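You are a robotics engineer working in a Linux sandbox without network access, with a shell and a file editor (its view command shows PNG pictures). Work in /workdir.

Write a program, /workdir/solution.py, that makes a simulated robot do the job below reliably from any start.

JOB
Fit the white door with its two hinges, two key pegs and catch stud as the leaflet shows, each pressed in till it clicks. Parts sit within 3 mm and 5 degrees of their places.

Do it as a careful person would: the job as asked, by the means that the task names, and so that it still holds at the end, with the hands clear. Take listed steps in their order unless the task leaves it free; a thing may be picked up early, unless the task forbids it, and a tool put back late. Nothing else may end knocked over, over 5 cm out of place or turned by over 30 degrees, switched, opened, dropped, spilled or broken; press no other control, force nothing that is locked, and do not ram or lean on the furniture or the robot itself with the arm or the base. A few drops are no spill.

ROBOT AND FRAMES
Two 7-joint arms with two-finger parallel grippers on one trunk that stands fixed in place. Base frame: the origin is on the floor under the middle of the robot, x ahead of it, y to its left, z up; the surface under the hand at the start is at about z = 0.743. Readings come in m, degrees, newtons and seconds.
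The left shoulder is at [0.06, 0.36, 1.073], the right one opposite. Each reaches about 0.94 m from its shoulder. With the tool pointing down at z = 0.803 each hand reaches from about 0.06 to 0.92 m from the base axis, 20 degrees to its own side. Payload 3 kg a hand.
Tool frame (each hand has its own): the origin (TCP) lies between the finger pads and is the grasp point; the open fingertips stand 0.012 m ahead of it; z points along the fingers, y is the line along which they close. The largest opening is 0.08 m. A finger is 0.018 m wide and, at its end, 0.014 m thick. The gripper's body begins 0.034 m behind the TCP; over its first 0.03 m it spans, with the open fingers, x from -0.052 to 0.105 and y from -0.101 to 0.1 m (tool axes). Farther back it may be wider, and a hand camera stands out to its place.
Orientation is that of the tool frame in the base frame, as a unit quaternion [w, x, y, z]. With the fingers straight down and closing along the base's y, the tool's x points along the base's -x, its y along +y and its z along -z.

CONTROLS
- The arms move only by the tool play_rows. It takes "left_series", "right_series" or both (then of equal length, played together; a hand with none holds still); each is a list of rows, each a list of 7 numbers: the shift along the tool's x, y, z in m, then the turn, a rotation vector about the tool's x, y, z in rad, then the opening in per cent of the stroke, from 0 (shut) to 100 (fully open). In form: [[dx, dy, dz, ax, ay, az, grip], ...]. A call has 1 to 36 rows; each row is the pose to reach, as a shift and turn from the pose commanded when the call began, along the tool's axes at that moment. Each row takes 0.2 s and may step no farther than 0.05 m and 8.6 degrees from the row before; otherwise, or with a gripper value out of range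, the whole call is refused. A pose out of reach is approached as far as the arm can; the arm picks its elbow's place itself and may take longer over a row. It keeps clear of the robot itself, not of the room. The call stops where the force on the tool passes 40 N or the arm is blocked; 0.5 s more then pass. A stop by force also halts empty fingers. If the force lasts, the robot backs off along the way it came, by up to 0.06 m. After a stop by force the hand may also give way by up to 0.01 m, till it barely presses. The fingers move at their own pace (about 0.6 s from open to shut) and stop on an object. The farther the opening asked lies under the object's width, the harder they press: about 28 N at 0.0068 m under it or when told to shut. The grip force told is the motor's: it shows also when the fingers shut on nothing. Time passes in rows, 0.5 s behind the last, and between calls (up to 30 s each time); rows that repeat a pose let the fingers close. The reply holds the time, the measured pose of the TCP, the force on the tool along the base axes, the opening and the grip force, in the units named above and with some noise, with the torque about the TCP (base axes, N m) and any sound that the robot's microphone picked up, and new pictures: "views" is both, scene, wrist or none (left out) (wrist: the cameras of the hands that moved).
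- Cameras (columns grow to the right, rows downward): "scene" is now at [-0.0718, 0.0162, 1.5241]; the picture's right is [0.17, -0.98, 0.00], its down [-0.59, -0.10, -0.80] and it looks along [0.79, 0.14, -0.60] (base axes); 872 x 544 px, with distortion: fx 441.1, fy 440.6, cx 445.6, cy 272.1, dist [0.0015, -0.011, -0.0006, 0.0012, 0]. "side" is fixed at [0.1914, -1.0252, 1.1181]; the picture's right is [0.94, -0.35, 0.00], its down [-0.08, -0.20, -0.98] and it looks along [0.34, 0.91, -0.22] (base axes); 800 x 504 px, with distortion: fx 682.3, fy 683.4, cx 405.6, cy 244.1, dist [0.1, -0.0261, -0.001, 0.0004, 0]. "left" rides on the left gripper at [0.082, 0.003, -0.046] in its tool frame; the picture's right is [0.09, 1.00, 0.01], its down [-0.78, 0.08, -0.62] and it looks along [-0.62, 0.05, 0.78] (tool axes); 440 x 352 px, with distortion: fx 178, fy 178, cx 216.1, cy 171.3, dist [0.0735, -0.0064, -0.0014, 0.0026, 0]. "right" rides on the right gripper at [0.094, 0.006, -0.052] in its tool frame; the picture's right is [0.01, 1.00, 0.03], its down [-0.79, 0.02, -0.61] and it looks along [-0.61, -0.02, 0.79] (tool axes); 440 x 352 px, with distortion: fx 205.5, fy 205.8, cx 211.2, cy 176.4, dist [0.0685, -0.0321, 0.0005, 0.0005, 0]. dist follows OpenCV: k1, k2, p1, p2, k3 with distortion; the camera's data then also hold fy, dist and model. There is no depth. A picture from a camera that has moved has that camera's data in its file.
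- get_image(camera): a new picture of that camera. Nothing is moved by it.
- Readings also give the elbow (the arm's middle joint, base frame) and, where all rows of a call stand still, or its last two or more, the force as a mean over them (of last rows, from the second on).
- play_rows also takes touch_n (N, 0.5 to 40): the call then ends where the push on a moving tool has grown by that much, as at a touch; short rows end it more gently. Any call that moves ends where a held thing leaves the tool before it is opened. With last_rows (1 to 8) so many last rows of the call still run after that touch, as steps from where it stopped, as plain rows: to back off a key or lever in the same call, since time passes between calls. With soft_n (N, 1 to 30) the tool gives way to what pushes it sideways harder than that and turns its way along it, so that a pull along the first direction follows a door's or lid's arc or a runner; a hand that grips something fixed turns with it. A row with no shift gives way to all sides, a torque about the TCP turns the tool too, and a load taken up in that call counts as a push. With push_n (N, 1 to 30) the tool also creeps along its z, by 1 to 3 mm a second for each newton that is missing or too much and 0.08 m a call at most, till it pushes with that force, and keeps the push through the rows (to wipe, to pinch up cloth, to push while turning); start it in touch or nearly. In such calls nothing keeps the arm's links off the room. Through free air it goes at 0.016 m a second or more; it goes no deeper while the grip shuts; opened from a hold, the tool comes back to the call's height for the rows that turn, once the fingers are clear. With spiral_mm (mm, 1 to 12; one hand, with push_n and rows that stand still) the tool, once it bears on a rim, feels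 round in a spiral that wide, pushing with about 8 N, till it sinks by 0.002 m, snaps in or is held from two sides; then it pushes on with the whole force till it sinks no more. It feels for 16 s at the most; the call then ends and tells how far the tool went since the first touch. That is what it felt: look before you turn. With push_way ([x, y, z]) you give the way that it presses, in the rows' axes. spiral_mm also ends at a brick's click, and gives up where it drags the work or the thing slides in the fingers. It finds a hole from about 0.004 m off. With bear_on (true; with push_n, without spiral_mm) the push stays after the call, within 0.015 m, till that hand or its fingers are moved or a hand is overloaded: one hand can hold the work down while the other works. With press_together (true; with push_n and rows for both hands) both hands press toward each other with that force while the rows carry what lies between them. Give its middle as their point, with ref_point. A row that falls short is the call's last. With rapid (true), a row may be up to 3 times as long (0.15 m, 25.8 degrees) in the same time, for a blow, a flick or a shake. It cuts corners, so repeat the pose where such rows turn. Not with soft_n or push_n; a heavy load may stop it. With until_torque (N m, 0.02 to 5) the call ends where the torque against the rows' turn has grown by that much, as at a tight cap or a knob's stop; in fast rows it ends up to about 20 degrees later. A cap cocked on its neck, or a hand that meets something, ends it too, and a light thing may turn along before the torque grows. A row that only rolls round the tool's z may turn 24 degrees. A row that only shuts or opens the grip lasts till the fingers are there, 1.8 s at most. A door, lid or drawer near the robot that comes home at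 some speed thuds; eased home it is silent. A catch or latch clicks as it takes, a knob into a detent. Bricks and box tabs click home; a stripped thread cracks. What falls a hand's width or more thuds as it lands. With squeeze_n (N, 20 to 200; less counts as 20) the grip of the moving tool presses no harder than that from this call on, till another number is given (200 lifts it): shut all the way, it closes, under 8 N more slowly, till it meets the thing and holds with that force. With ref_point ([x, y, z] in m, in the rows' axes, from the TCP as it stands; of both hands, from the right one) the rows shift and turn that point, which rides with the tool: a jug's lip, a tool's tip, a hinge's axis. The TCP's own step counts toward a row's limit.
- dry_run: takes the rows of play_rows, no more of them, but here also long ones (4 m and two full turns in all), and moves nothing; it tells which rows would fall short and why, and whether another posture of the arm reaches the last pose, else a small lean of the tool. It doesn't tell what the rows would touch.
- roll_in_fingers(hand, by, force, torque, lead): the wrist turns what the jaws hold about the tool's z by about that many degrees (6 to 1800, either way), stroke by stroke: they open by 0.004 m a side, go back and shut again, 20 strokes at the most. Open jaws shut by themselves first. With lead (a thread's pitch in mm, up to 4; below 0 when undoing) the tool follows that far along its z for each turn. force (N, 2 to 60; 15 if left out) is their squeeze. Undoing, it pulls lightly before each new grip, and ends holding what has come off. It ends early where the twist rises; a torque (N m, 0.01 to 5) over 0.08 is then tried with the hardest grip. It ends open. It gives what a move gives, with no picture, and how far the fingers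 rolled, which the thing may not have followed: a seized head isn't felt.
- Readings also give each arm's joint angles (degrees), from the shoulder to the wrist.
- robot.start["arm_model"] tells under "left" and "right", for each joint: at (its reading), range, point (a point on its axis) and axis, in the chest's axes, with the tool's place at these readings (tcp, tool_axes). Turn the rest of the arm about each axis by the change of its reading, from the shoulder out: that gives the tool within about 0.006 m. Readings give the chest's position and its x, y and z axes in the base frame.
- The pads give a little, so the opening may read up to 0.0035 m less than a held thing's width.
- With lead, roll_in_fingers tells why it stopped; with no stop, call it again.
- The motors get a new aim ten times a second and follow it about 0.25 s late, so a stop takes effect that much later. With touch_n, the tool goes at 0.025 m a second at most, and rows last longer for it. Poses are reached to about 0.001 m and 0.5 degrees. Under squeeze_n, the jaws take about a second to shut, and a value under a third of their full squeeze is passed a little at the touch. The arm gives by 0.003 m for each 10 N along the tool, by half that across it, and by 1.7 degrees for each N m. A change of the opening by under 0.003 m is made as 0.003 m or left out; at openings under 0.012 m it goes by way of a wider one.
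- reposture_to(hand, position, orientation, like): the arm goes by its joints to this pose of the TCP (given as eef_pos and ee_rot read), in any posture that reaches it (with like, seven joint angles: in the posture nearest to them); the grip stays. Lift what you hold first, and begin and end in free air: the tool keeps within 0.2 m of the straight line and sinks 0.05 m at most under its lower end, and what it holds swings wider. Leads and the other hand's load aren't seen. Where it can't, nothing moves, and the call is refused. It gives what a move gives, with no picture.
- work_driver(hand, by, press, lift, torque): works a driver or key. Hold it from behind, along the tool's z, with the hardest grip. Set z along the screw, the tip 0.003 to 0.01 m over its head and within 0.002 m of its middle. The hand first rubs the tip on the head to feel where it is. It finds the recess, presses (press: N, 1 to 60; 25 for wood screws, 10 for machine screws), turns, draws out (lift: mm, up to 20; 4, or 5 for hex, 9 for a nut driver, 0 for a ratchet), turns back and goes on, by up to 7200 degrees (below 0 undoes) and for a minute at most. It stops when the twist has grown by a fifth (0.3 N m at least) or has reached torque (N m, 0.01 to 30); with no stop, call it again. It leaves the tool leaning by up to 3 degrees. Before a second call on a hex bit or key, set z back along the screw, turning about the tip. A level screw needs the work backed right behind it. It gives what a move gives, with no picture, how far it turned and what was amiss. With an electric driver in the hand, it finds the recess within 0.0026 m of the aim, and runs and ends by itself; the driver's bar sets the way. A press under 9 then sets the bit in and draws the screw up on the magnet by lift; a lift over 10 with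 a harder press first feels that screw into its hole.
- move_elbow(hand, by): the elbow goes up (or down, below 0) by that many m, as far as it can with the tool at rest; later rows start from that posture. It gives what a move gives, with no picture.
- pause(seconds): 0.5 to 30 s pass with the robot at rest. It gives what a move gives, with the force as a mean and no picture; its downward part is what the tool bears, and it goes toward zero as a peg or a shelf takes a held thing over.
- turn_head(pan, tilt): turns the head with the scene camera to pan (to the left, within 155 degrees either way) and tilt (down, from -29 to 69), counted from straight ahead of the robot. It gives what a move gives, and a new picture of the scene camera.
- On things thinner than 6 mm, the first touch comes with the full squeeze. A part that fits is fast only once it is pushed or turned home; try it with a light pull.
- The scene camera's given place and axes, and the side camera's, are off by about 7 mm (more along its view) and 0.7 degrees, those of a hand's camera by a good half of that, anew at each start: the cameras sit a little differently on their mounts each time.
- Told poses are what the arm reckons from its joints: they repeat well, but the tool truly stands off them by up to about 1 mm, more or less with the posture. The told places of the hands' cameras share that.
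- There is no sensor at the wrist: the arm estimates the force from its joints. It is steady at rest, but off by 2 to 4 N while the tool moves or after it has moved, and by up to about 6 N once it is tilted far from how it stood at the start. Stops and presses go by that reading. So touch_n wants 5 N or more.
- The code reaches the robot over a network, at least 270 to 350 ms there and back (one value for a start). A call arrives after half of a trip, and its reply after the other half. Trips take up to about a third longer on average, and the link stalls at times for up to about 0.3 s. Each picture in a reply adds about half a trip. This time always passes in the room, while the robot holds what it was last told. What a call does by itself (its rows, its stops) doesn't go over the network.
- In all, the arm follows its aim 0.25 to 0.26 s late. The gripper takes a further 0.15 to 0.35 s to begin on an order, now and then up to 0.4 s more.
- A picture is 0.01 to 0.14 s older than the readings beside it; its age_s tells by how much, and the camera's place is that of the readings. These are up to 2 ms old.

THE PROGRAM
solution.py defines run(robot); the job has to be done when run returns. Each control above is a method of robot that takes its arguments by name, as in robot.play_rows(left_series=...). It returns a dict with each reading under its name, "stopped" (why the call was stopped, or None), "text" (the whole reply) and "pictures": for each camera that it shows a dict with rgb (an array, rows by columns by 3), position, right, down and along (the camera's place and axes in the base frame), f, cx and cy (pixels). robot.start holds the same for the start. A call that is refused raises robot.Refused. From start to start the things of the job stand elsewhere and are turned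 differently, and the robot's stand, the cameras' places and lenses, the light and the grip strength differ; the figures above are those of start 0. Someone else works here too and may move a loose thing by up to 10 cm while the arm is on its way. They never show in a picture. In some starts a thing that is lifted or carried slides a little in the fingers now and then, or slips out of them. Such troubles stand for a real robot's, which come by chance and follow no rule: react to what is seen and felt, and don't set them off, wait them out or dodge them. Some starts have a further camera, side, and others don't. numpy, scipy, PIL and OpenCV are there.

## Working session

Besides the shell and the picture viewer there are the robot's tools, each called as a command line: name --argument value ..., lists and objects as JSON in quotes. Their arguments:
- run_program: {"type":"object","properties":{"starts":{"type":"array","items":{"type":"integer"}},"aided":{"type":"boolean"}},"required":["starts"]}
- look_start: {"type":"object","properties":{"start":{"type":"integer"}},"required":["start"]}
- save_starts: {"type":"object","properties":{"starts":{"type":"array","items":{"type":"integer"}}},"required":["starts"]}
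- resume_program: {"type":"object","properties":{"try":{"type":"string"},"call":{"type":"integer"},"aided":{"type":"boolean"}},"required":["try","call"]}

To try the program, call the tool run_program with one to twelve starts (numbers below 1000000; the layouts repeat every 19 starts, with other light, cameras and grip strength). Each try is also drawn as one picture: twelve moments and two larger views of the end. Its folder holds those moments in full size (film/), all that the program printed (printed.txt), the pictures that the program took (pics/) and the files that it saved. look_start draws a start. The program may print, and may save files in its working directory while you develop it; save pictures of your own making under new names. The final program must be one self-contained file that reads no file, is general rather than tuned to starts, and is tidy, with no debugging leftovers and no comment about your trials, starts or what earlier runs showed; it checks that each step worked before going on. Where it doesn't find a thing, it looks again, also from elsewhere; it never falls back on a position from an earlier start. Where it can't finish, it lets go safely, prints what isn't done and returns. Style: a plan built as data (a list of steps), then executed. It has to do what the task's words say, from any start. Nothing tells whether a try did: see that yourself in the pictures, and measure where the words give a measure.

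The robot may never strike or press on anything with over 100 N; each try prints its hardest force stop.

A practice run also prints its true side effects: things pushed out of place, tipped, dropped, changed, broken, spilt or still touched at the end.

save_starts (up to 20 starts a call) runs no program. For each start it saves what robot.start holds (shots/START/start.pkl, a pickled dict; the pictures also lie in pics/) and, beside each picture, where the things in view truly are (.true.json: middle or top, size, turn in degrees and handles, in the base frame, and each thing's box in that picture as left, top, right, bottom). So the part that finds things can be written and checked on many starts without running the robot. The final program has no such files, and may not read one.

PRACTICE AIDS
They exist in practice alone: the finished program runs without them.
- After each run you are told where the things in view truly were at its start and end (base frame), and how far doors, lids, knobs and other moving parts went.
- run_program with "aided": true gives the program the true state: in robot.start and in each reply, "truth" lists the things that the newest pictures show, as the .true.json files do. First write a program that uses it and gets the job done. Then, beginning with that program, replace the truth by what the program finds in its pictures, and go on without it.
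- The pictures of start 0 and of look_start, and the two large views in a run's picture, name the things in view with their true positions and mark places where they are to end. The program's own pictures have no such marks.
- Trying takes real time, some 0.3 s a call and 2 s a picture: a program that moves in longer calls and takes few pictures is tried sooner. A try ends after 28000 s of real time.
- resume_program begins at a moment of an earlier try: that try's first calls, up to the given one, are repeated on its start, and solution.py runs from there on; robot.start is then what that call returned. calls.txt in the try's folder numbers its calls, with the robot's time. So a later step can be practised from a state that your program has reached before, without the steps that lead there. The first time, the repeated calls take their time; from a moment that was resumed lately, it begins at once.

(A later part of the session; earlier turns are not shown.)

```bash
cd /workdir; cat src/g_grips.py
```

```text
# ---------------------------------------------------------------- grips, and how to get from one to the next

@dataclass(eq=False)
class Grip:
    """The tool's pose in a part's frame, and the part's width between the pads."""
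    tool: np.ndarray
    width: float
    cost: float = 0.0
    inserts: bool = False
    usual: bool = False


@dataclass(eq=False)
class Carry:
    """One leg of a part's way into the door."""
    arm: Arm
    grip: Grip
    place: Part


def pads_at(x, z, slant, flip, roll=0.0):
    """The tool with its pads' middle at (x, z) mm; it comes from a part's free end at a slant of 0, from +x at 90."""
    return shift(x * MM, 0, z * MM) @ turn(Z, roll) @ turn(Y, slant) @ DOWN @ turn(Z, flip) @ shift(z=-PAD_MIDDLE)


def off_floor(kind, tool, height=FLOOR_GAP):
    """The tool, drawn back between its pads till the fingertips clear what the part lies on."""
    tips = np.vstack([box.corners() for box in finger_boxes(0.024)[::3]])
    up = X - tool[:3, 1] * tool[0, 1]
    rise = max(0, height - apply(kind.rests[0] @ tool, tips)[:, 2].min())
    return shift(*up * rise / up[0]) @ tool


def grips_across(kind, x, z, width, slants, rolls, cost, usual):
    """Grips across a lying part at (x, z) mm, as far as the pads get a good hold there."""
    grips = []
    for flip, slant, roll, high in itertools.product((0, 180), slants, rolls, (0,) if kind is HINGE else (0, 3.5)):
        tool = off_floor(kind, pads_at(x, z, slant, flip, roll), FLOOR_GAP + high * MM)
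        tipped = angle_between((kind.rests[0] @ tool)[:3, 2], -Z)
        if apply(inverse(tool), [x * MM, 0, z * MM])[2] < FINGERTIP - 0.002 and (tipped > 25 or not high):
            grips.append(Grip(tool, width * MM, cost + tipped / 200 + abs(roll) / 15 + high / 5,
                              usual=slant in usual and not roll and not high))
    return grips


def round_grips(kind, firm, others):
    """Grips on a turned part: across it at the given (station, width) pairs, or from end to end."""
    grips = [Grip(off_floor(kind, pads_at(0, firm[0], slant, flip)), firm[1] * MM, 0, True)
             for flip in (0, 180) for slant in (30, 40)]
    for k, (z, width) in enumerate(others):
        grips += grips_across(kind, 0, z, width, (45, 53, 62, 75, 90, 105, 118, 127, 135), (-18, -10, 0, 10, 18),
                              0.6 if k else 0, () if k else (75, 90, 105))
    for flip, swing, aside in itertools.product((0, 180), range(-45, 46, 15), (-4, 0, 4)):
        tool = shift(0, aside * MM) @ pads_at(0, kind.tall / MM / 2, 90, flip + 90, swing)
        grips.append(Grip(off_floor(kind, tool), kind.tall, 1.0 + abs(swing) / 200 + abs(aside) / 15))
    return grips


def hinge_grips():
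    """Grips on the arm or a dowel of a lying hinge, and from above on the arm of one that stands."""
    grips = [grip for z, usual in ((42, ()), (57, (72, 102)), (72, (57, 72, 87)))
             for grip in grips_across(HINGE, 8, z, 17, range(57, 148, 15), (0,), 0, usual)]
    for flip, side, swing in itertools.product((90, 270), (-1, 1), (0, 15, 28)):
        tool = shift(-8 * MM, 27 * MM * side, 7 * MM) @ turn(Y, 12) @ pads_at(0, 0, 90, flip, swing * side)
        grips.append(Grip(off_floor(HINGE, tool), 13 * MM, 1.8 + swing / 200))
    for flip, slant, (roll, width) in itertools.product((0, 180), (-40, -28, -15, 0, 15, 28, 40), ((0, 17), (90, 15))):
        grips.append(Grip(pads_at(8, 64, slant, flip, roll), width * MM, abs(slant) / 100 + roll / 450, True))
    return grips


GRIPS = {STUD: round_grips(STUD, (20, 16), [(17, 16), (33, 10.5), (1, 6.7)]),
         PEG: round_grips(PEG, (29.5, 13), [(31, 13), (49, 21), (10, 18), (1, 9.7)]),
         HINGE: hinge_grips()}


def free_places(cell, part):
    """Where the part may be set down to be gripped anew."""
    kind = part.kind
    spots = [(0, y, yaw, 0) for y in (-0.089, 0.089) for yaw in range(0, 360, 45)]
    if kind is HINGE:
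        spots += [(x, y, yaw, 1) for x in (-0.035, 0.02) for y in (-0.095, 0.095) for yaw in range(0, 360, 30)]
        spots += [(x, 0.32, yaw, 0) for x in (-0.08, 0.02) for yaw in range(0, 360, 45)]
    else:
        spots += [(-0.1, y, yaw, 0) for y in (-0.12, -0.06, 0.06, 0.12) for yaw in (-20, 0, 20)]
    others = [box for other in cell.loose + cell.fitted if other is not part for box in other.boxes()]
    places = [Part(kind, kind.resting(*spot), spot[3]) for spot in spots]
    return [place for place in places if clearance(place.skin()[None], others)[0] > 0.02]


def ways_to_take(part, grip):
    """Reaches for the grip, also cramped ones and ones askew, after which the closing fingers turn the part."""
    tool, points, reaches = part.pose @ grip.tool, apply(part.pose, part.kind.points), []
    for skew in (0, -12, 12) if grip.inserts or grip.width > 0.03 else (0, -12, 12, -25, 25, -38, 38):
        pose = shift(*tool[:3, 3]) @ turn(Z, skew) @ shift(*-tool[:3, 3]) @ tool
        if HAND_BODY[0].moved(pose).distance(points).min() > 0.003:
            reaches += [Reach(2 * grip.cost + cost + abs(skew) / 9, from_above(pose),
                              grip.width + 2 * play + 0.03 * abs(np.tan(np.radians(skew))), (part, grip))
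                        for play, cost in ((0.007, 0), (0.0035, 0.8), (0.002, 2.2))]
    return reaches


def ways_to_put(place, grip, spins=(0,)):
    return [Reach(grip.cost, from_above(place.pose @ turn(Z, spin) @ grip.tool),
                  min(grip.width + 0.02, STROKE), (place, grip)) for spin in spins]


def entry_depth(kind, grip):
    """How far the part can go into its hole before the fingers come down on the door."""
    tips = np.vstack([box.corners() for box in finger_boxes(grip.width)])
    return min(kind.sunk, apply(grip.tool, tips)[:, 2].min() - FLOOR_GAP)


def ways_to_insert(seat, grip):
    reaches = ways_to_put(seat, grip, (0,) if seat.kind is HINGE else range(0, 360, 15))
    short = shift(z=seat.kind.sunk - entry_depth(seat.kind, grip))
    return [replace(reach, way=[reach.way[0], short @ reach.way[1]]) for reach in reaches]


def ways_to_shove(cell, part):
    """Reaches that push a part along with shut fingers, to where it has more room or lies nearer."""
    points = np.vstack([apply(part.pose, part.kind.points), part.boxes()[0].skin(0.005)])
    floor, top = points[:, 2].min(), points[:, 2].max()
    walls = [box for box in cell.obstacles(part) if box.corners()[:, 2].max() > floor + 0.003]
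    tools, costs = [], []
    for yaw, tilt, high in itertools.product(range(0, 360, 15), (0, 20, 36, 45), (0, 0.3, 0.55)):
        tool = attitude(yaw, tilt)
        tools.append(shift(z=floor + FLOOR_GAP + high * (top - floor) - apply(tool, FINGER_SKINS[0])[:, 2].min()) @ tool)
        costs.append(tilt / 100 + 3 * high)

    def stretch(point):
        return max(0.8, min(length((point - arm.shoulder)[:2]) for arm in cell.arms.values()))

    reaches = []
    for bearing in range(0, 360, 15):
        way = turn(Z, bearing)[:3, 0]
        behind = part.middle + way * (((points - part.middle) @ way).min() - 0.016)
        starts = shift(*behind[:2]) @ np.array(tools)
        clear = np.flatnonzero(np.minimum(*Arm.hand_room(starts, 0, part.boxes() + walls)) > MM)
        for far in (0.02, 0.045, 0.075):
            room = clearance(points + np.linspace(0, far, 9)[:, None, None] * way, walls, cap=0.02)
            end = part.middle + far * way
            cost = 100 * (stretch(end) - stretch(part.middle) + room[0] - room[-1]) + 5 * far
            if room.min() > min(room[0], 0) - MM and end[0] > TABLE_FRONT + 0.07 and cost < 0.4:
                steps = [shift(*share * (far + 0.005) * way) for share in (0.3, 0.65, 1)]
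                reaches += [Reach(cost + costs[k], from_above(starts[k]) + [step @ starts[k] for step in steps], 0,
                                  shift(*far * way)) for k in clear]
    return reaches


def cheapest_chain(links, start, goal):
    """The cheapest chain of nodes from the start to the goal, over links (node, node, cost) that go both ways."""
    best = {start: (0.0, [start])}
    for _ in range(8):
        for a, b, cost in links:
            for here, there in ((a, b), (b, a)):
                if here in best and best[here][0] + cost < best.get(there, (np.inf,))[0]:
                    best[there] = best[here][0] + cost, best[here][1] + [there]
    return best.get(goal, (np.inf, []))


def plan_carries(cell, part, seat):
    """The cost and the legs of the best way of a part into its seat."""
    boxes, places, links = cell.obstacles(part), free_places(cell, part), []
    inserting = [grip for grip in GRIPS[part.kind] if grip.inserts]
    usual = [grip for grip in GRIPS[part.kind] if grip.usual]
    ways = [reach for grip in GRIPS[part.kind] for reach in ways_to_take(part, grip)]
    for arm in cell.arms.values():
        takes = arm.feasible(ways, boxes, SNUG, 24)
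        takes += arm.feasible([reach for grip in inserting for reach in ways_to_take(part, grip)[:2]], boxes, SNUG)
        grips = dict.fromkeys([reach.note[1] for reach in takes] + inserting + usual)
        puts = [reach for place in places for grip in grips for reach in ways_to_put(place, grip)]
        puts += [reach for grip in inserting for reach in ways_to_insert(seat, grip)]
        for reach in takes + arm.feasible(puts, boxes, SNUG):
            place, grip = reach.note
            links.append((place, (arm, grip), 1 + reach.cost + 0.7 * cell.mishaps.count((arm, grip))))
    cost, chain = cheapest_chain(links, part, seat)
    return cost, [Carry(*hold, place) for hold, place in zip(chain[1::2], chain[2::2])]
```

```bash
cd /workdir; cat src/h_skills.py src/i_main.py; cat dev/dbg.py dev/build.sh dev/ed.py dev/res.sh
```

```text
# ---------------------------------------------------------------- handling a part

IN_HOLE = {STUD: 2.5 * MM, PEG: 2.5 * MM, HINGE: 6 * MM}


def tool_yaw(pose):
    return heading(pose[:3, 1]) - 90


def inspect(cell, arm, part, yaw):
    """Looks at a loose part from close by and corrects its pose; returns the view."""
    arm.move(opening=STROKE)
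    view = cell.study(arm, arm.look(part.middle, 0.1 + 0.9 * part.kind.tall, yaw, 10 * (part.rest == 1), 15))
    covers = cell.covers() + JIG + RAILS
    seen = fit_part([view], part, covers, ON_FLOOR)
    x, y = part.middle[:2]
    for found in find_parts([view], [part.kind], (x - 0.05, x + 0.05), (y - 0.05, y + 0.05), covers, 2):
        if found.score > seen.score + 0.1 and not any(overlap(found, p) for p in cell.loose if p is not part):
            seen = found
    note('look', arm, part, seen)
    if seen.score < SEEN:
        cell.loose.remove(part)
        raise Trouble(f'the {part.kind.name} is not where it was')
    part.pose, part.rest = seen.pose, seen.rest
    return view


def approach(cell, arm, grip, part):
    """Brings the hand over a loose part and makes sure that it still lies there; returns the reach for it."""
    covers = cell.covers() + JIG + RAILS
    for again in range(3):
        before = replace(part)
        view = inspect(cell, arm, part, tool_yaw(part.pose @ grip.tool))
        reach = arm.choose(ways_to_take(part, grip), cell.obstacles(part), SNUG)
        arm.move(opening=reach.opening + 0.014)
        arm.travel(reach.posture)
        close = cell.study(arm, arm.snap())
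        seen = fit_part([close], part, covers, ON_FLOOR)
        note('hover', arm, part, seen)
        if seen.score > SEEN and strayed(part, seen) < 0.004:
            change = fit_part([view, close], part, covers, ON_FLOOR, reaches=(2.5, 1.5)).pose @ inverse(part.pose)
            part.pose = change @ part.pose
            return replace(reach, way=from_above(change @ reach.way[1]))
        if again and strayed(part, before) < 0.002:
            return reach
    raise Trouble(f'the {part.kind.name} does not keep still')


def take(cell, arm, grip, part):
    """Grips a loose part and lifts it."""
    reach = approach(cell, arm, grip, part)
    above, goal = reach.way
    arm.move(above, reach.opening, wait=3)
    if arm.lower(goal, 0.004, 0):
        if arm.pose[2, 3] > goal[2, 3] + 0.0025:
            raise Trouble(f'the fingers met something beside the {part.kind.name}')
        arm.move(shift(z=FLOOR_GAP) @ arm.pose)
    arm.shut(grip.width)
    note('shut', arm, grip.width)
    if not max(grip.width - 0.0055, 0.003) < arm.reading('width') < grip.width + 0.002:
        arm.move(opening=reach.opening, wait=2)
        raise Trouble(f'the {part.kind.name} is not squarely between the fingers')
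    cell.loose.remove(part)
    arm.load = Part(part.kind, inverse(grip.tool))
    arm.move(above, pace=0.008)
    check_load(cell, arm)


def check_load(cell, arm):
    """Looks at how the part sits in the fingers."""
    view = cell.study(arm, arm.snap(-0.0015))
    held = Part(arm.load.kind, arm.pose @ arm.load.pose)
    seen = fit_part([view], held, [], (4, 1, 4, 1, 10, 1), arm.pose)
    note('held', arm, held, seen, view)
    if arm.reading('width') < 0.003:
        raise Trouble(f'the {arm.load.kind.name} has slipped out')


def set_down(cell, arm, grip, place):
    """Sets the held part down and lets go of it, slowly, so that it neither rolls nor topples."""
    reach = arm.choose(ways_to_put(place, grip), cell.obstacles(), SNUG)
    arm.travel(reach.posture)
    check_load(cell, arm)
    above, goal = from_above(place.pose @ inverse(arm.load.pose))
    arm.lower(goal, 0.006, 0.004)
    note('down', arm, goal)
    arm.move(opening=arm.reading('width') + 0.004, wait=4)
    arm.load = None
    cell.loose.append(place)
    arm.move(opening=reach.opening, wait=2)
    arm.move(above, pace=0.008)


def shove(cell, part):
    """Pushes a part that cannot be gripped as it lies to a better place."""
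    arm, reach = cell.best_arm(ways_to_shove(cell, part), part)
    before = replace(part)
    inspect(cell, arm, part, tool_yaw(reach.way[0]))
    if strayed(part, before) > 0.003:
        return
    arm.move(opening=0)
    arm.travel(reach.posture)
    if arm.lower(reach.way[1], 0.004, 0):
        arm.move(shift(z=FLOOR_GAP) @ arm.pose)
    arm.move(reach.way[-1] @ inverse(reach.way[1]) @ arm.pose, pace=0.0025, touch_n=TOUCH + 2)
    note('shoved', arm, reach.way[-1])
    arm.move(shift(z=HOVER) @ arm.pose, pace=0.004)
    part.pose = reach.note @ part.pose
    inspect(cell, arm, part, tool_yaw(reach.way[0]))


def aim(cell, arm, grip, seat, hole):
    """Measures the hole anew, from about where the hand will be, for the door has some play in its jig."""
    yaw = tool_yaw(arm.choose(ways_to_insert(seat, grip), cell.fixtures(), SNUG).way[0])
    arm.move(opening=STROKE)
    for swing in (0, 40):
        view = arm.look(np.array([hole[0] * MM, hole[1] * MM, DOOR_TOP]), 0.15, yaw + swing, -10)
        centre = hole_centre(view, np.array(hole) * MM)
        if centre is not None:
            note('hole', arm.name, (centre / MM - hole[:2]).round(1))
            seat.pose = seat.kind.seat(centre / MM)
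            return


def press(cell, arm, lowest):
    """Presses down, harder and harder, till a click is heard or the tool has sunk to the lowest height."""
    for force in (12, 18, 24, 30, 30):
        if not cell.clicked and arm.pose[2, 3] > lowest:
            arm.push(force, 7)
            note('push', arm, force)
    if not cell.clicked and arm.pose[2, 3] > lowest:
        arm.move(shift(z=-0.012) @ arm.pose, pace=0.4 * MM, touch_n=34)
        note('push', arm, 34)


def insert(cell, arm, grip, seat):
    """Brings the held part into its hole, pushes it as far as the fingers can go, and lets go."""
    kind = seat.kind
    reach = arm.choose(ways_to_insert(seat, grip), cell.obstacles(), SNUG)
    arm.travel(reach.posture)
    check_load(cell, arm)
    goal = reach.way[1] @ inverse(arm.load.pose @ grip.tool)
    entry = entry_depth(kind, grip)

    def depth():
        return entry + goal[2, 3] - arm.pose[2, 3]

    cell.clicked = False
    arm.move(shift(z=entry + 0.012) @ goal, pace=0.006, touch_n=TOUCH)
    touched = arm.lower(goal, entry + 0.003, 0.004 * (entry == kind.sunk))
    note('entered', arm, goal, depth())
    if depth() < -0.004 or (entry == kind.sunk and not touched):
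        raise Trouble(f'the {kind.name} does not meet the door where it should')
    if depth() < IN_HOLE[kind]:
        arm.push(10, 6)
        note('rim', arm, goal, depth())
    if depth() < IN_HOLE[kind] and not cell.clicked:
        arm.push(12, 10, slant=0, spiral_mm=5)
        note('spiral', arm, goal, depth())
    if depth() < IN_HOLE[kind] and not cell.clicked:
        raise Trouble(f'the {kind.name} does not go into its hole')
    press(cell, arm, goal[2, 3] + (-0.005 if entry == kind.sunk else 0.003))
    note('inserted', arm, goal, depth())
    arm.move(opening=reach.opening, wait=3)
    arm.load = None
    cell.fitted.append(seat)
    arm.move(shift(z=HOVER) @ arm.pose, pace=0.008)


def press_home(cell, seat):
    """Presses on the top of a part that stands in its hole, with a fingertip, till it clicks."""
    top = apply(seat.pose, [8 * MM * (seat.kind is HINGE), 0, seat.kind.tall])
    reaches = [Reach(abs(tilt) / 10, from_above(shift(*top) @ attitude(yaw, tilt) @ shift(0, -0.005, -FINGERTIP)), 0)
               for yaw in range(0, 360, 30) for tilt in (0, 12, 24, 36)]
    arm, reach = cell.best_arm(reaches, seat)
    arm.move(opening=0)
    arm.travel(reach.posture)
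    touched = arm.lower(reach.way[1], 0.012, 0.004)
    note('top', arm, reach.way[1])
    if touched:
        press(cell, arm, reach.way[1][2, 3] - 0.004)
    else:
        cell.fitted.remove(seat)
    note('top', arm, reach.way[1])
    arm.move(reach.way[0], pace=0.008)
    if not cell.clicked:
        raise Trouble(f'the {seat.kind.name} has not clicked home')


def fit(cell, kind, hole):
    """Fits one part of that kind into the hole."""
    seat = cell.seats.setdefault(hole, Part(kind, kind.seat(hole)))
    for _ in range(4):
        if seat in cell.fitted:
            break
        if cell.unseen:
            survey(cell)
        plans = [(*plan_carries(cell, part, seat), part) for part in cell.loose if part.kind is kind]
        if not plans:
            raise Trouble(f'no loose {kind.name} is to be seen')
        _, carries, part = min(plans, key=lambda plan: plan[0])
        note('plan', carries)
        if not carries:
            shove(cell, part)
        for carry in carries:
            cell.mishaps.append((carry.arm, carry.grip))
            if carry.place is seat:
                aim(cell, carry.arm, carry.grip, seat, hole)
            take(cell, carry.arm, carry.grip, part)
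            part = carry.place
            (insert if part is seat else set_down)(cell, carry.arm, carry.grip, part)
            cell.mishaps.pop()
    if seat not in cell.fitted:
        raise Trouble(f'the {kind.name} cannot be gripped')
    if not cell.clicked:
        press_home(cell, seat)
    note('RESULT', cell, seat)


def let_go(cell):
    """Takes the hands up from the work and sets down what they hold."""
    for arm in cell.arms.values():
        if arm.load and arm.reading('width') < 0.003:
            arm.load = None
        if arm.pose[2, 3] < 0.12:
            arm.move(shift(z=HOVER) @ arm.pose, pace=0.008)
        if arm.load:
            grip = Grip(inverse(arm.load.pose), arm.reading('width'))
            reaches = [reach for place in free_places(cell, arm.load) for reach in ways_to_put(place, grip)]
            set_down(cell, arm, grip, arm.choose(reaches, cell.obstacles(), SNUG).note[0])
    cell.unseen = [WORK_AREA]


def withdraw(cell):
    if any(arm.load for arm in cell.arms.values()):
        let_go(cell)
    for arm in cell.arms.values():
        arm.park()


# ---------------------------------------------------------------- the plan

PLAN = [
    ('find the door', find_door),
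    ('measure the door with the right hand', measure_door, 'right'),
    ('measure the door with the left hand', measure_door, 'left'),
    ('find the fittings', survey),
    ('fit the catch stud', fit, STUD, STUD_HOLE),
    ('fit the far key peg', fit, PEG, PEG_HOLES[0]),
    ('fit the near key peg', fit, PEG, PEG_HOLES[1]),
    ('fit the right hinge', fit, HINGE, CUP_HOLES[0]),
    ('fit the left hinge', fit, HINGE, CUP_HOLES[1]),
    ('take the hands away', withdraw),
]
ATTEMPTS = 6


def attempt(cell, title, action, arguments):
    """Does one step, beginning it anew after trouble; tells whether it got done."""
    for again in range(ATTEMPTS):
        try:
            if again:
                let_go(cell)
            action(cell, *arguments)
            return True
        except Trouble as trouble:
            print(f'{title}: {trouble}')
    return False


def run(robot):
    cell = Cell(robot)
    for k, (title, action, *arguments) in enumerate(PLAN):
        if not attempt(cell, title, action, arguments):
            attempt(cell, 'take the hands away', withdraw, [])
            print('Not done:', ', '.join(step[0] for step in PLAN[k:] if step[1] is not withdraw))
            return
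    print('Done: all five fittings have clicked home.')


# ======== development only ========
import pickle, time
np.set_printoptions(suppress=True, precision=4, linewidth=200)
_LOG=[]; _SV=[]; _TR=[]; _CELL=[]; _N=[0]
def _brief(r):
    keys=('clock','left_','right_','chest','head pan','left joints','right joints','stops so far')
    t=' | '.join(l for l in r['text'].split('\n') if not l.startswith(keys))
    return t.replace('the force on the tool changed by as much as was asked','touch').split('; the commanded')[0]
def _truth(arm,part):
    t=[x for x in arm.cell.state.get('truth',[]) if x['name']==part.kind.name]
    if not t: return ''
    x=min(t,key=lambda x:length(apply(inverse(arm.bench),x['centre'])-part.middle))
    return f"true{((apply(inverse(arm.bench@part.pose),x['centre'])-part.kind.middle)/MM).round(1)} dtilt {x['tilt']-angle_between(part.pose[:3,2],Z):.0f}"
def _gs(g):
    t=g.tool; p=apply(t,[0,0,PAD_MIDDLE])/MM
    return f"w{g.width/MM:.0f}z{p[2]:.0f}a{np.degrees(np.arctan2(-t[0,2],-t[2,2])):.0f}/{np.degrees(np.arcsin(t[1,2])):.0f}"
def _s(x):
    if isinstance(x,Part): return f"{x.kind.name[-4:].strip()}{x.rest}({x.middle[0]/MM:.0f},{x.middle[1]/MM:.0f},{heading(x.pose[:3,0] if abs(x.pose[2,2])>0.9 else -x.pose[:3,2]):.0f})"+(f"{x.score:.2f}" if x.score else '')
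    if isinstance(x,Carry): return f"{x.arm.name[0]}:{_gs(x.grip)}->{_s(x.place)}"
    if isinstance(x,list): return ' '.join(_s(y) for y in x)
    if isinstance(x,(float,np.floating)): return f'{x:.4g}'
    return str(x)
def _rel(a,b):
    d=inverse(a.pose)@b.pose
    return f"d{((apply(d,a.kind.middle)-a.kind.middle)/MM).round(1)} r{np.degrees(rotvec(d)).round(1)}"
def note(tag,*a):
    head=f'{_N[0]:4d} {tag}'
    if tag=='views':
        c=a[1]; arm=c.arms['left']
        _SV.append(dict(views=[(v.picture,v.pose,[(b.pose,b.half) for b in v.screens],k.white) for k,vs in a[0].items() for v in vs],fitted=[(p.kind.name,p.pose) for p in c.fitted],bench=arm.bench,truth=list({(t['name'],tuple(t['centre'])):t for tt in _TR[-12:] for t in tt}.values())))
    elif tag=='RESULT':
        c,seat=a; arm=max(c.arms.values(),key=lambda x:np.abs(x.joints-x.home).max()); v=arm.snap()
        _LOG.append((f'done{_N[0]}',v.picture,v.pose,[(b.pose,b.half) for b in v.screens],arm.white,seat.kind.name,seat.pose,seat.pose,arm.pose,arm.bench,c.state.get('truth')))
        print(head,seat.kind.name,c.clicked,_truth(arm,seat))
    elif tag in('hover','held','look'):
        arm,p,q=a[:3]; print(head,arm.name[0],_s(q),_rel(p,q),_truth(arm,p),'w',arm.reading('width'))
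        v=arm.cell._last; _LOG.append((f'{tag}{_N[0]}',v.picture,v.pose,[(b.pose,b.half) for b in v.screens],arm.white,p.kind.name,p.pose,q.pose,arm.pose,arm.bench,arm.cell.state.get('truth')))
    elif a and isinstance(a[0],Arm):
        arm=a[0]; rest=[((arm.pose[:3,3]-x[:3,3])/MM).round(1) if isinstance(x,np.ndarray) and x.shape==(4,4) else x for x in a[1:]]
        print(head,arm.name[0],*[_s(x) for x in rest],'F',arm.force.round(0),'w',arm.reading('width'),_brief(arm.cell.state))
    else: print(head,*[_s(x) for x in a])
_call,_study,_run=Cell.call,Cell.study,run
def _c(self,control,**k):
    _N[0]+=1; r=_call(self,control,**k); b=_brief(r)
    if k.get('views'): _TR.append(r.get('truth',[]))
    if ('heard' in b or r['stopped']) and not k.get('push_n') and not (k.get('touch_n') and b.endswith('touch') and 'heard' not in b): print(f'{_N[0]:4d} !!',control,b)
    return r
def _st(self,arm,view):
    self._last=view; return _study(self,arm,view)
Cell.call,Cell.study=_c,_st
def run(robot):
    t=time.process_time()
    try: _run(robot)
    finally:
        pickle.dump(_LOG,open('log.pkl','wb')); pickle.dump(_SV,open('sv.pkl','wb')); print('cpu',round(time.process_time()-t))
#!/bin/bash
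cd /workdir
cat src/[a-i]_*.py dev/dbg.py > dev/core.py
# the printed text goes to a file, so that the run's reply stays short
(cat dev/core.py; cat <<'X'
import builtins as _b
_f=open('notes.txt','w')
def print(*a):
    _b.print(*a,file=_f,flush=True)
    if str(a[0]).startswith(('Not done','Done')): _b.print(*a)
X
) > solution.py
def sub(path,old,new):
    path='/workdir/'+path
    s=open(path).read(); assert s.count(old)==1,(path,old,s.count(old)); open(path,'w').write(s.replace(old,new))
def between(path,a,b,new):
    path='/workdir/'+path
    s=open(path).read(); i=s.index(a); j=s.index(b,i) if b else len(s); open(path,'w').write(s[:i]+new+s[j:])
#!/bin/bash
for d in /workdir/runs/$1*; do echo "== $(basename $d)"; grep -E "${2:-!!|RESULT|^[a-zA-Z]}" $d/notes.txt | cut -c1-200; done
```

```bash
cd /workdir/dev; cat t_find.py; echo ------; cat t7.py; echo ------; cat off.py; echo -----; cat logs.py; echo ----; cat mkres.py; ls ../runs | tail -30
```

```text
from logs import *
from core import _s
import time,sys
for s in S:
    log=load(s)
    lf=find_leaflet([v for h in('left','right') for v in (log[h]['cal'][0],log[h]['survey'][1])]); cov=[LEAFLET.moved(lf)]; vs=[]
    for h in('right','left'):
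        d=log[h]; w=door_white(d['cal'])
        for v in d['survey']: v.screens=[b.grown(0.002) for b in v.screens]; read_cues(v,w,cov); vs.append(v)
    ps=find_parts(vs,list(COUNTS),(-0.21,0.3),(-0.48,0.5),cov+JIG+RAILS,4)
    tr=[(x['name'],apply(inverse(d['bench']),x['centre'])) for x in log['truth']]
    out=[]
    for p in ps[:7]:
        e=min(length(c-p.middle)+(n!=p.kind.name) for n,c in tr)
        out.append(f"{p.kind.name[-4:]}{p.rest} {p.score:.2f}[{e/MM:.1f}]" if e<0.006 else 'F:'+_s(p))
    print(s,*out,flush=True)
------
from sv import *
import time
from core import _s
for run,n,vs,fitted,tr in surveys(sys.argv[1]):
    lf=LEAFLET.moved(find_leaflet(vs)); cov=[lf]+[b for p in fitted for b in p.boxes()]
    for v in vs: read_cues(v,v.white,cov)
    t=time.time()
    ps=find_parts(vs,list(COUNTS),(-0.21,0.3),(-0.5,0.5),cov+JIG+RAILS,6)
    out=[]; miss=list(tr)
    for p in ps[:7]:
        m=[x for x in miss if x[0] is p.kind and length(x[1]-p.middle)<0.01]
        if m: miss=[x for x in miss if x is not m[0]]; out.append(f"{p.kind.name[-4:]}{p.rest} {p.score:.2f}[{length(m[0][1]-p.middle)/MM:.1f} {m[0][2]-angle_between(p.pose[:3,2],Z):.0f}]")
        else: out.append('F:'+_s(p))
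    print(run,n,f'{time.time()-t:.0f}s',*out,*['MISS '+x[0].name+str((x[1]/MM).round())+str(x[2]) for x in miss[:2]],flush=True)
------
from core import *
import pickle,time,sys
np.set_printoptions(suppress=True,precision=3)
LAY=pickle.load(open('/workdir/dev/layouts.pkl','rb')); K={k.name:k for k in COUNTS}
class Rb: pass
def mkcell(s):
    r=Rb(); r.start=pickle.load(open(f'/workdir/shots/{s}/start.pkl','rb')); c=Cell(r); L=LAY[s]
    for a in c.arms.values():
        a.home=a.solve((shift(0.36, 0.35 * a.side - 0.05, 1.1) @ DOWN)[None],a.joints[None],30)[0][0]; a.bench=L['bench']
    c.leaflet=LEAFLET.moved(L['leaflet']); c.unseen=[]
    for n,p in L['parts']:
        k=K[n]; m=apply(p,k.middle); c.loose.append(Part(k,k.resting(m[0],m[1],heading(-p[:3,2]))))
    return c
def gs(g):
    t=g.tool; p=apply(t,[0,0,PAD_MIDDLE])/MM
    return f"w{g.width/MM:.0f}z{p[2]:.0f}a{np.degrees(np.arctan2(-t[0,2],-t[2,2])):.0f}/{np.degrees(np.arcsin(t[1,2])):.0f}"
def cs(c): return f"{c.arm.name[0]}:{gs(c.grip)}->({c.place.middle[0]/MM:.0f},{c.place.middle[1]/MM:.0f},r{c.place.rest},{heading(-c.place.pose[:3,2] if c.place.rest==0 else c.place.pose[:3,0]):.0f})"
if __name__=='__main__':
  for s in map(int,sys.argv[1:]):
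    c=mkcell(s)
    for kind,hole in [(STUD,STUD_HOLE)]+[(PEG,h) for h in PEG_HOLES]+[(HINGE,h) for h in CUP_HOLES]:
        t=time.time(); seat=Part(kind,kind.seat(hole),9)
        res=[(*plan_carries(c,p,seat),p) for p in c.loose if p.kind is kind]
        cost,ch,p=min(res,key=lambda r:r[0])
        print(s,kind.name[-4:],f'{time.time()-t:.0f}s',np.round([r[0] for r in res],1),' '.join(cs(x).split('->')[0] if x.place is seat else cs(x) for x in ch),flush=True)
        c.loose.remove(p); c.fitted.append(seat)
-----
import pickle,glob
from core import *
def load(s):
    f=(glob.glob(f'/workdir/runs/00[678]_start{s}/log.pkl'))[0]
    log=pickle.load(open(f,'rb'))
    for h in('left','right'):
        for k in('cal','survey','close'):
            vs=[]
            for pic,pose,sc in log[h][k]:
                v=View(pic,pose); v.screens=[Box(*b) for b in sc]; vs.append(v)
            log[h][k]=vs
    if s in(7,14):
        d=log['right']; old=[v.pose for v in d['cal']]
        b,fix,n,e=calibrate(d['cal'],log['left']['bench'])
        for v in d['survey']+d['close']:
            v.pose=inverse(b)@told_camera(v.picture)@fix
        for v in d['cal']+d['survey']+d['close']: v.screens=[x.moved(inverse(b)@d['bench']) for x in v.screens]
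        d['bench'],d['fix']=b,fix
    return log
def plane(v,pose,xs,ys,cell):
    g=level_grid(xs,ys,0,cell)
    uv=v.project(apply(pose,g)).astype(np.float32)
    return cv2.remap(np.ascontiguousarray(v.picture['rgb'][:,:,::-1]),uv,None,cv2.INTER_CUBIC)
def montage(ims,cols,name='a'):
    H=max(i.shape[0] for i in ims);W=max(i.shape[1] for i in ims)
    ims=[cv2.copyMakeBorder(np.ascontiguousarray(i),0,H-i.shape[0],0,W-i.shape[1],0) for i in ims]
    while len(ims)%cols: ims.append(ims[0]*0)
    cv2.imwrite(f'/workdir/pics/{name}.png',np.vstack([np.hstack(ims[i:i+cols]) for i in range(0,len(ims),cols)]))
S=list(range(19))
def old(n,log,run='003_start1'):
    r=pickle.load(open(glob.glob(f'/workdir/runs/{run}/{n}*.pkl')[0],'rb'))
    h,pic=list(r['pictures'].items())[0]
    return View(pic,inverse(log[h]['bench'])@told_camera(pic)@log[h]['fix'])
def gridded(im,xs,ys,cell,step=0.005):
    im=im.copy()
    for x in np.arange(np.ceil(xs[0]/step)*step,xs[1],step):
        r=int(round((x-xs[0])/cell)); cv2.putText(im,'%d'%round(x*1000),(0,r+4),0,0.35,(0,255,255))
        for y in np.arange(np.ceil(ys[0]/step)*step,ys[1],step):
            c=int(round((y-ys[0])/cell)); cv2.circle(im,(c,r),1,(0,0,255)); cv2.putText(im,'%d'%round(y*1000),(c-8,10),0,0.35,(0,255,255))
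    return im
def draw(v,parts,r=55,sc=3,covers=()):
    c=v.project(parts[0].middle)
    M=np.array([[sc,0,sc*(r-c[0])],[0,sc,sc*(r-c[1])]])
    im=cv2.warpAffine(np.ascontiguousarray(v.picture['rgb'][:,:,::-1]),M,(2*r*sc,2*r*sc),flags=cv2.INTER_CUBIC)
    for p,col in zip(parts,[(0,0,255),(255,255,0),(255,0,255)]):
        pts,_=creases(v,p.pose) if p.kind is HINGE else outline(v,p.kind,p.pose); P=apply(p.pose,pts); P=P[v.shows(P,covers)]
        for q in v.project(P):
            q=((q-c+r)*sc).round().astype(int)
            if (q>=0).all() and (q<2*r*sc).all(): im[q[1],q[0]]=col; im[q[1],q[0]-1]=col
    return im
def gim(g):
    h=(np.arctan2(g[...,1],g[...,0])%(2*np.pi))/np.pi*90
    return cv2.cvtColor(np.stack([h,255+0*h,255*length(g).clip(0,1)],-1).astype(np.uint8),cv2.COLOR_HSV2BGR)
def crop(im,c,r,sc):
    M=np.array([[sc,0,sc*(r-c[0])],[0,sc,sc*(r-c[1])]]); return cv2.warpAffine(np.ascontiguousarray(im),M,(int(2*r*sc),)*2,flags=cv2.INTER_CUBIC)
----
"""prelude for resumed experiments: benches of a run"""
import pickle,sys,numpy as np
from core import *
L=pickle.load(open(f'/workdir/runs/{sys.argv[1]}/log.pkl','rb')); out={}
for tag,pic,pose,sc,white,kn,p,q,tool,bench,truth in L:
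    fix=inverse(told_camera(pic))@bench@pose
    out[round(pic['f'],1)]=(bench.tolist(),fix.tolist(),np.array(white).tolist())
print('CAL=',out)
print('''
def resumed(robot):
    cell=Cell(robot); cell.unseen=[]; cell.leaflet=LEAFLET.moved(shift(0.2))
    for arm in cell.arms.values():
        pic=robot.get_image(camera=arm.name)['pictures'][arm.name]
        arm.home=arm.solve((shift(0.36, 0.35 * arm.side - 0.05, 1.1) @ DOWN)[None],np.array([[0,-30,0,140,0,60,0.]]),40)[0][0]
        b,f,w=CAL.get(round(pic['f'],1),list(CAL.values())[0]); arm.bench,arm.lens_fix,arm.white=np.array(b),np.array(f),np.array(w)
    return cell
''')
007_start9
008_start10
008_start11
008_start16
008_start17
008_start18
008_start8
009_start0
009_start3
010_start3
011_start17
011_start3
012_start0
012_start1
012_start2
012_start3
012_start4
012_start5
013_start3
014_start10
015_start0
015_start1
015_start10
015_start11
015_start15
015_start2
015_start3
015_start9
016_start9
017_start9
```

```bash
cd /workdir; dev/res.sh 015; cat runs/015_start9/notes.txt | cut -c1-220
```

```text
== 015_start0
 126 RESULT catch stud True true[ 0.2 -0.7  0.3] dtilt 0
 173 RESULT key peg True true[0.3 0.5 0.1] dtilt 2
 205 RESULT key peg True true[0.2 0.3 0.1] dtilt 0
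 268 !! reposture_to stopped (left hand): the held thing left the tool
fit the right hinge: the cup hinge has slipped out
fit the right hinge: the left hand cannot get there
 401 RESULT cup hinge True true[-0.  -0.5  0.6] dtilt 0
 417 !! play_rows heard: pop
fit the left hinge: the cup hinge is not where it was
fit the left hinge: neither hand gets at the cup hinge
fit the left hinge: neither hand gets at the cup hinge
fit the left hinge: the left hand cannot get there
fit the left hinge: the left hand cannot get there
fit the left hinge: the cup hinge is not where it was
Not done: fit the left hinge
cpu 206
== 015_start1
 128 RESULT catch stud True true[-0.2 -0.5 -0.9] dtilt 0
 175 RESULT key peg True true[-0.9 -0.1  0.7] dtilt 1
 225 RESULT key peg True true[-1.2 -0.3 -0.9] dtilt 1
 306 RESULT cup hinge True true[-1.4 -0.4  0.2] dtilt 0
 387 RESULT cup hinge True true[-2.1  0.4 -0.4] dtilt 0
Done: all five fittings have clicked home.
cpu 63
== 015_start10
 107 RESULT catch stud True true[-0.1 -0.4  0.2] dtilt 0
 154 RESULT key peg True true[-0.5  0.3  0.2] dtilt 1
 201 RESULT key peg True true[-0.9  0.2  0.1] dtilt 2
fit the right hinge: the cup hinge is not where it was
fit the right hinge: reposture_to was refused: it found no way there; nothing moved
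fit the right hinge: the cup hinge is not where it was
fit the right hinge: neither hand gets at the cup hinge
fit the right hinge: no loose cup hinge is to be seen
fit the right hinge: no loose cup hinge is to be seen
Not done: fit the right hinge, fit the left hinge
cpu 144
== 015_start11
fit the catch stud: the catch stud is not where it was
 176 RESULT catch stud True true[0.7 0.7 0.3] dtilt 0
 226 RESULT key peg True true[-0.4  0.2  0.3] dtilt 2
fit the near key peg: the key peg is not squarely between the fingers
 329 RESULT key peg True true[-0.6 -0.3  0.3] dtilt 2
 408 RESULT cup hinge True true[-0.7 -0.5 -0.9] dtilt 0
fit the left hinge: the fingers met something beside the cup hinge
fit the left hinge: the fingers met something beside the cup hinge
fit the left hinge: the fingers met something beside the cup hinge
 589 RESULT cup hinge True true[-0.6 -0.   0.8] dtilt 0
Done: all five fittings have clicked home.
cpu 150
== 015_start15
 123 RESULT catch stud True true[ 0.2 -0.3  0.4] dtilt 0
 172 RESULT key peg True true[-1.8 -1.4  0.4] dtilt 3
 231 RESULT key peg True true[-0.5 -0.8  1.8] dtilt 1
 244 !! play_rows stopped in row 6 (left hand): the held thing left the tool
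fit the right hinge: the cup hinge has slipped out
 322 RESULT cup hinge True true[-0.1 -0.1  0.9] dtilt 0
fit the left hinge: reposture_to was refused: it found no way there; nothing moved
 452 RESULT cup hinge True true[-0.9 -0.8  1.3] dtilt 0
Done: all five fittings have clicked home.
cpu 110
== 015_start2
 126 RESULT catch stud True true[-0.4 -0.2 -0.6] dtilt 0
 171 RESULT key peg True true[-0.5 -0.8  0.4] dtilt 1
 222 RESULT key peg True true[-0.6  0.1 -0.2] dtilt 1
 301 RESULT cup hinge True true[-0.5  1.4  0.3] dtilt 0
 391 RESULT cup hinge True true[-0.9 -0.1  0.3] dtilt 0
Done: all five fittings have clicked home.
cpu 62
== 015_start3
 123 RESULT catch stud True true[ 0.1 -0.1 -0.1] dtilt 0
 168 RESULT key peg True true[ 0.6 -0.2 -0.1] dtilt 0
 219 RESULT key peg True true[-0.4 -0.2 -0. ] dtilt 1
 298 RESULT cup hinge True true[ 0.4 -0.2  0.4] dtilt 0
 358 RESULT cup hinge True true[-0.3  0.2  0.5] dtilt 0
Done: all five fittings have clicked home.
cpu 56
== 015_start9
fit the catch stud: the catch stud does not keep still
fit the catch stud: neither hand gets at the catch stud
fit the catch stud: neither hand gets at the catch stud
fit the catch stud: neither hand gets at the catch stud
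fit the catch stud: neither hand gets at the catch stud
fit the catch stud: neither hand gets at the catch stud
Not done: fit the catch stud, fit the far key peg, fit the near key peg, fit the right hinge, fit the left hinge
cpu 98
  22 measured right 41 0.1637 0.001383 [ 0.7287 -0.1397  0.7448]
  42 measured left 43 0.1393 0.0006114 [ 0.7284 -0.1405  0.7448]
  69 survey peg0(112,-328,161)0.73 peg0(103,-286,-82)0.70 stud0(20,-248,160)0.68 inge0(-20,271,148)0.58 inge0(102,262,88)0.48 stud0(111,310,173)0.35 stud0(6,270,143)0.28 stud0(-36,290,95)0.27 stud0(264,196,20)0.27
  69 plan r:w7z1a90/0->stud0(-100,-120,-20) l:w16z20a40/0->stud0(-102,0,0)
  72 look r stud0(19,-248,161)0.48 d[ 0.  -0.3 -0.3] r[1.1 0.  0. ] true[1.  0.7 0.1] dtilt 0 w 0.0799
  75 hover r stud0(19,-247,162)0.51 d[ 0.   0.  -0.7] r[ 0.8 -0.   0. ] true[1.  1.  0.4] dtilt 0 w 0.0279
  79 shut r 0.0067 F [ 0. -1.  0.] w 0.0054 
  81 held r stud0(17,-247,161)0.60 d[-0.5 -0.1 -1.9] r[-0.1 -6.1  0.1] true[ 0.6  0.3 -0.3] dtilt 0 w 0.0054
  83 held r stud0(-99,-120,-20)0.57 d[ 0.3 -0.1 -1.3] r[-0.2 -6.4  0. ] true[ 1.3 -0.9 -0.3] dtilt -0 w 0.0054
  85 down r [ 0.5 -0.2 -1.1] F [0. 0. 1.] w 0.0054 stopped in row 10 (right hand): touch
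  92 hole left [ 0.2 -0.1]
  95 look l stud0(-69,-153,-26)0.62 d[  0.  -20.9 -40.4] r[-5.9  0.  -0. ] true[  0.2 -21.  -40.5] dtilt 0 w 0.0799
  98 hover l stud0(-68,-152,-13)0.21 d[ 0.   1.8 -0.7] r[12.9  0.   0. ] true[  0.2   0.5 -11.5] dtilt 0 w 0.0439
 101 look l stud0(-48,-164,-26)0.62 d[ -0.5   0.  -23.1] r[0.1 0.  0. ] true[  0.2   0.3 -23.5] dtilt 0 w 0.0799
 104 hover l stud0(-49,-164,-40)0.16 d[ 0.  -0.7 -0. ] r[-13.8   0.   -0. ] true[  0.7   0.3 -11.1] dtilt 0 w 0.0439
 107 look l stud0(-30,-173,-26)0.75 d[ -0.   -0.1 -20.7] r[-0.3  0.  -0. ] true[  0.7   0.3 -20.3] dtilt 0 w 0.0799
 110 hover l stud0(-31,-173,-29)0.17 d[ 0.  -0.8  1.3] r[-2.5 -0.  -0. ] true[ 0.8 -0.3 -9.5] dtilt 0 w 0.0439
fit the catch stud: the catch stud does not keep still
 138 survey peg0(112,-328,161)0.73 peg0(103,-286,-82)0.69 inge0(-21,271,148)0.58 inge0(102,262,88)0.49 stud0(111,310,171)0.37 stud0(52,-245,-11)0.30 stud0(-35,290,-96)0.29 stud0(6,269,147)0.26 stud0(281,191,-51)0.25
 138 plan 
fit the catch stud: neither hand gets at the catch stud
 166 survey peg0(112,-328,161)0.74 peg0(103,-286,-82)0.71 inge0(-20,271,148)0.58 stud0(200,-249,-12)0.53 inge0(102,262,88)0.50 stud0(112,310,172)0.39 stud0(287,195,-38)0.30 stud0(-36,290,90)0.29 stud0(8,268,-32)0.27
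 166 plan 
 169 look r stud0(245,-258,-10)0.57 d[  3.2   0.5 -45.5] r[2. 0. 0.] true[  4.   -1.7 -43.6] dtilt 0 w 0.0799
 169 plan 
fit the catch stud: neither hand gets at the catch stud
 198 survey peg0(112,-328,161)0.73 peg0(103,-286,-82)0.70 inge0(-20,271,148)0.58 inge0(102,262,88)0.50 stud0(111,310,171)0.36 peg1(96,-272,-176)0.30 stud0(288,195,-39)0.30 stud0(7,269,147)0.28 stud0(-36,289,-95)0.26
 198 plan 
fit the catch stud: neither hand gets at the catch stud
 226 survey peg0(112,-328,161)0.73 peg0(103,-286,-82)0.70 inge0(-20,271,148)0.59 inge0(102,262,88)0.49 stud0(112,310,172)0.38 stud0(-36,291,-96)0.29 stud0(7,268,-31)0.25 stud0(115,270,-84)0.24 stud0(253,197,1)0.24
 226 plan 
fit the catch stud: neither hand gets at the catch stud
 254 survey peg0(112,-328,161)0.73 peg0(104,-286,-82)0.70 inge0(-20,271,148)0.57 inge0(102,262,88)0.51 stud0(113,310,172)0.37 stud0(281,191,-45)0.28 stud0(7,268,-31)0.28 stud0(-36,289,95)0.28 peg1(76,-283,-117)0.23
 254 plan 
fit the catch stud: neither hand gets at the catch stud
Not done: fit the catch stud, fit the far key peg, fit the near key peg, fit the right hinge, fit the left hinge
cpu 98
```

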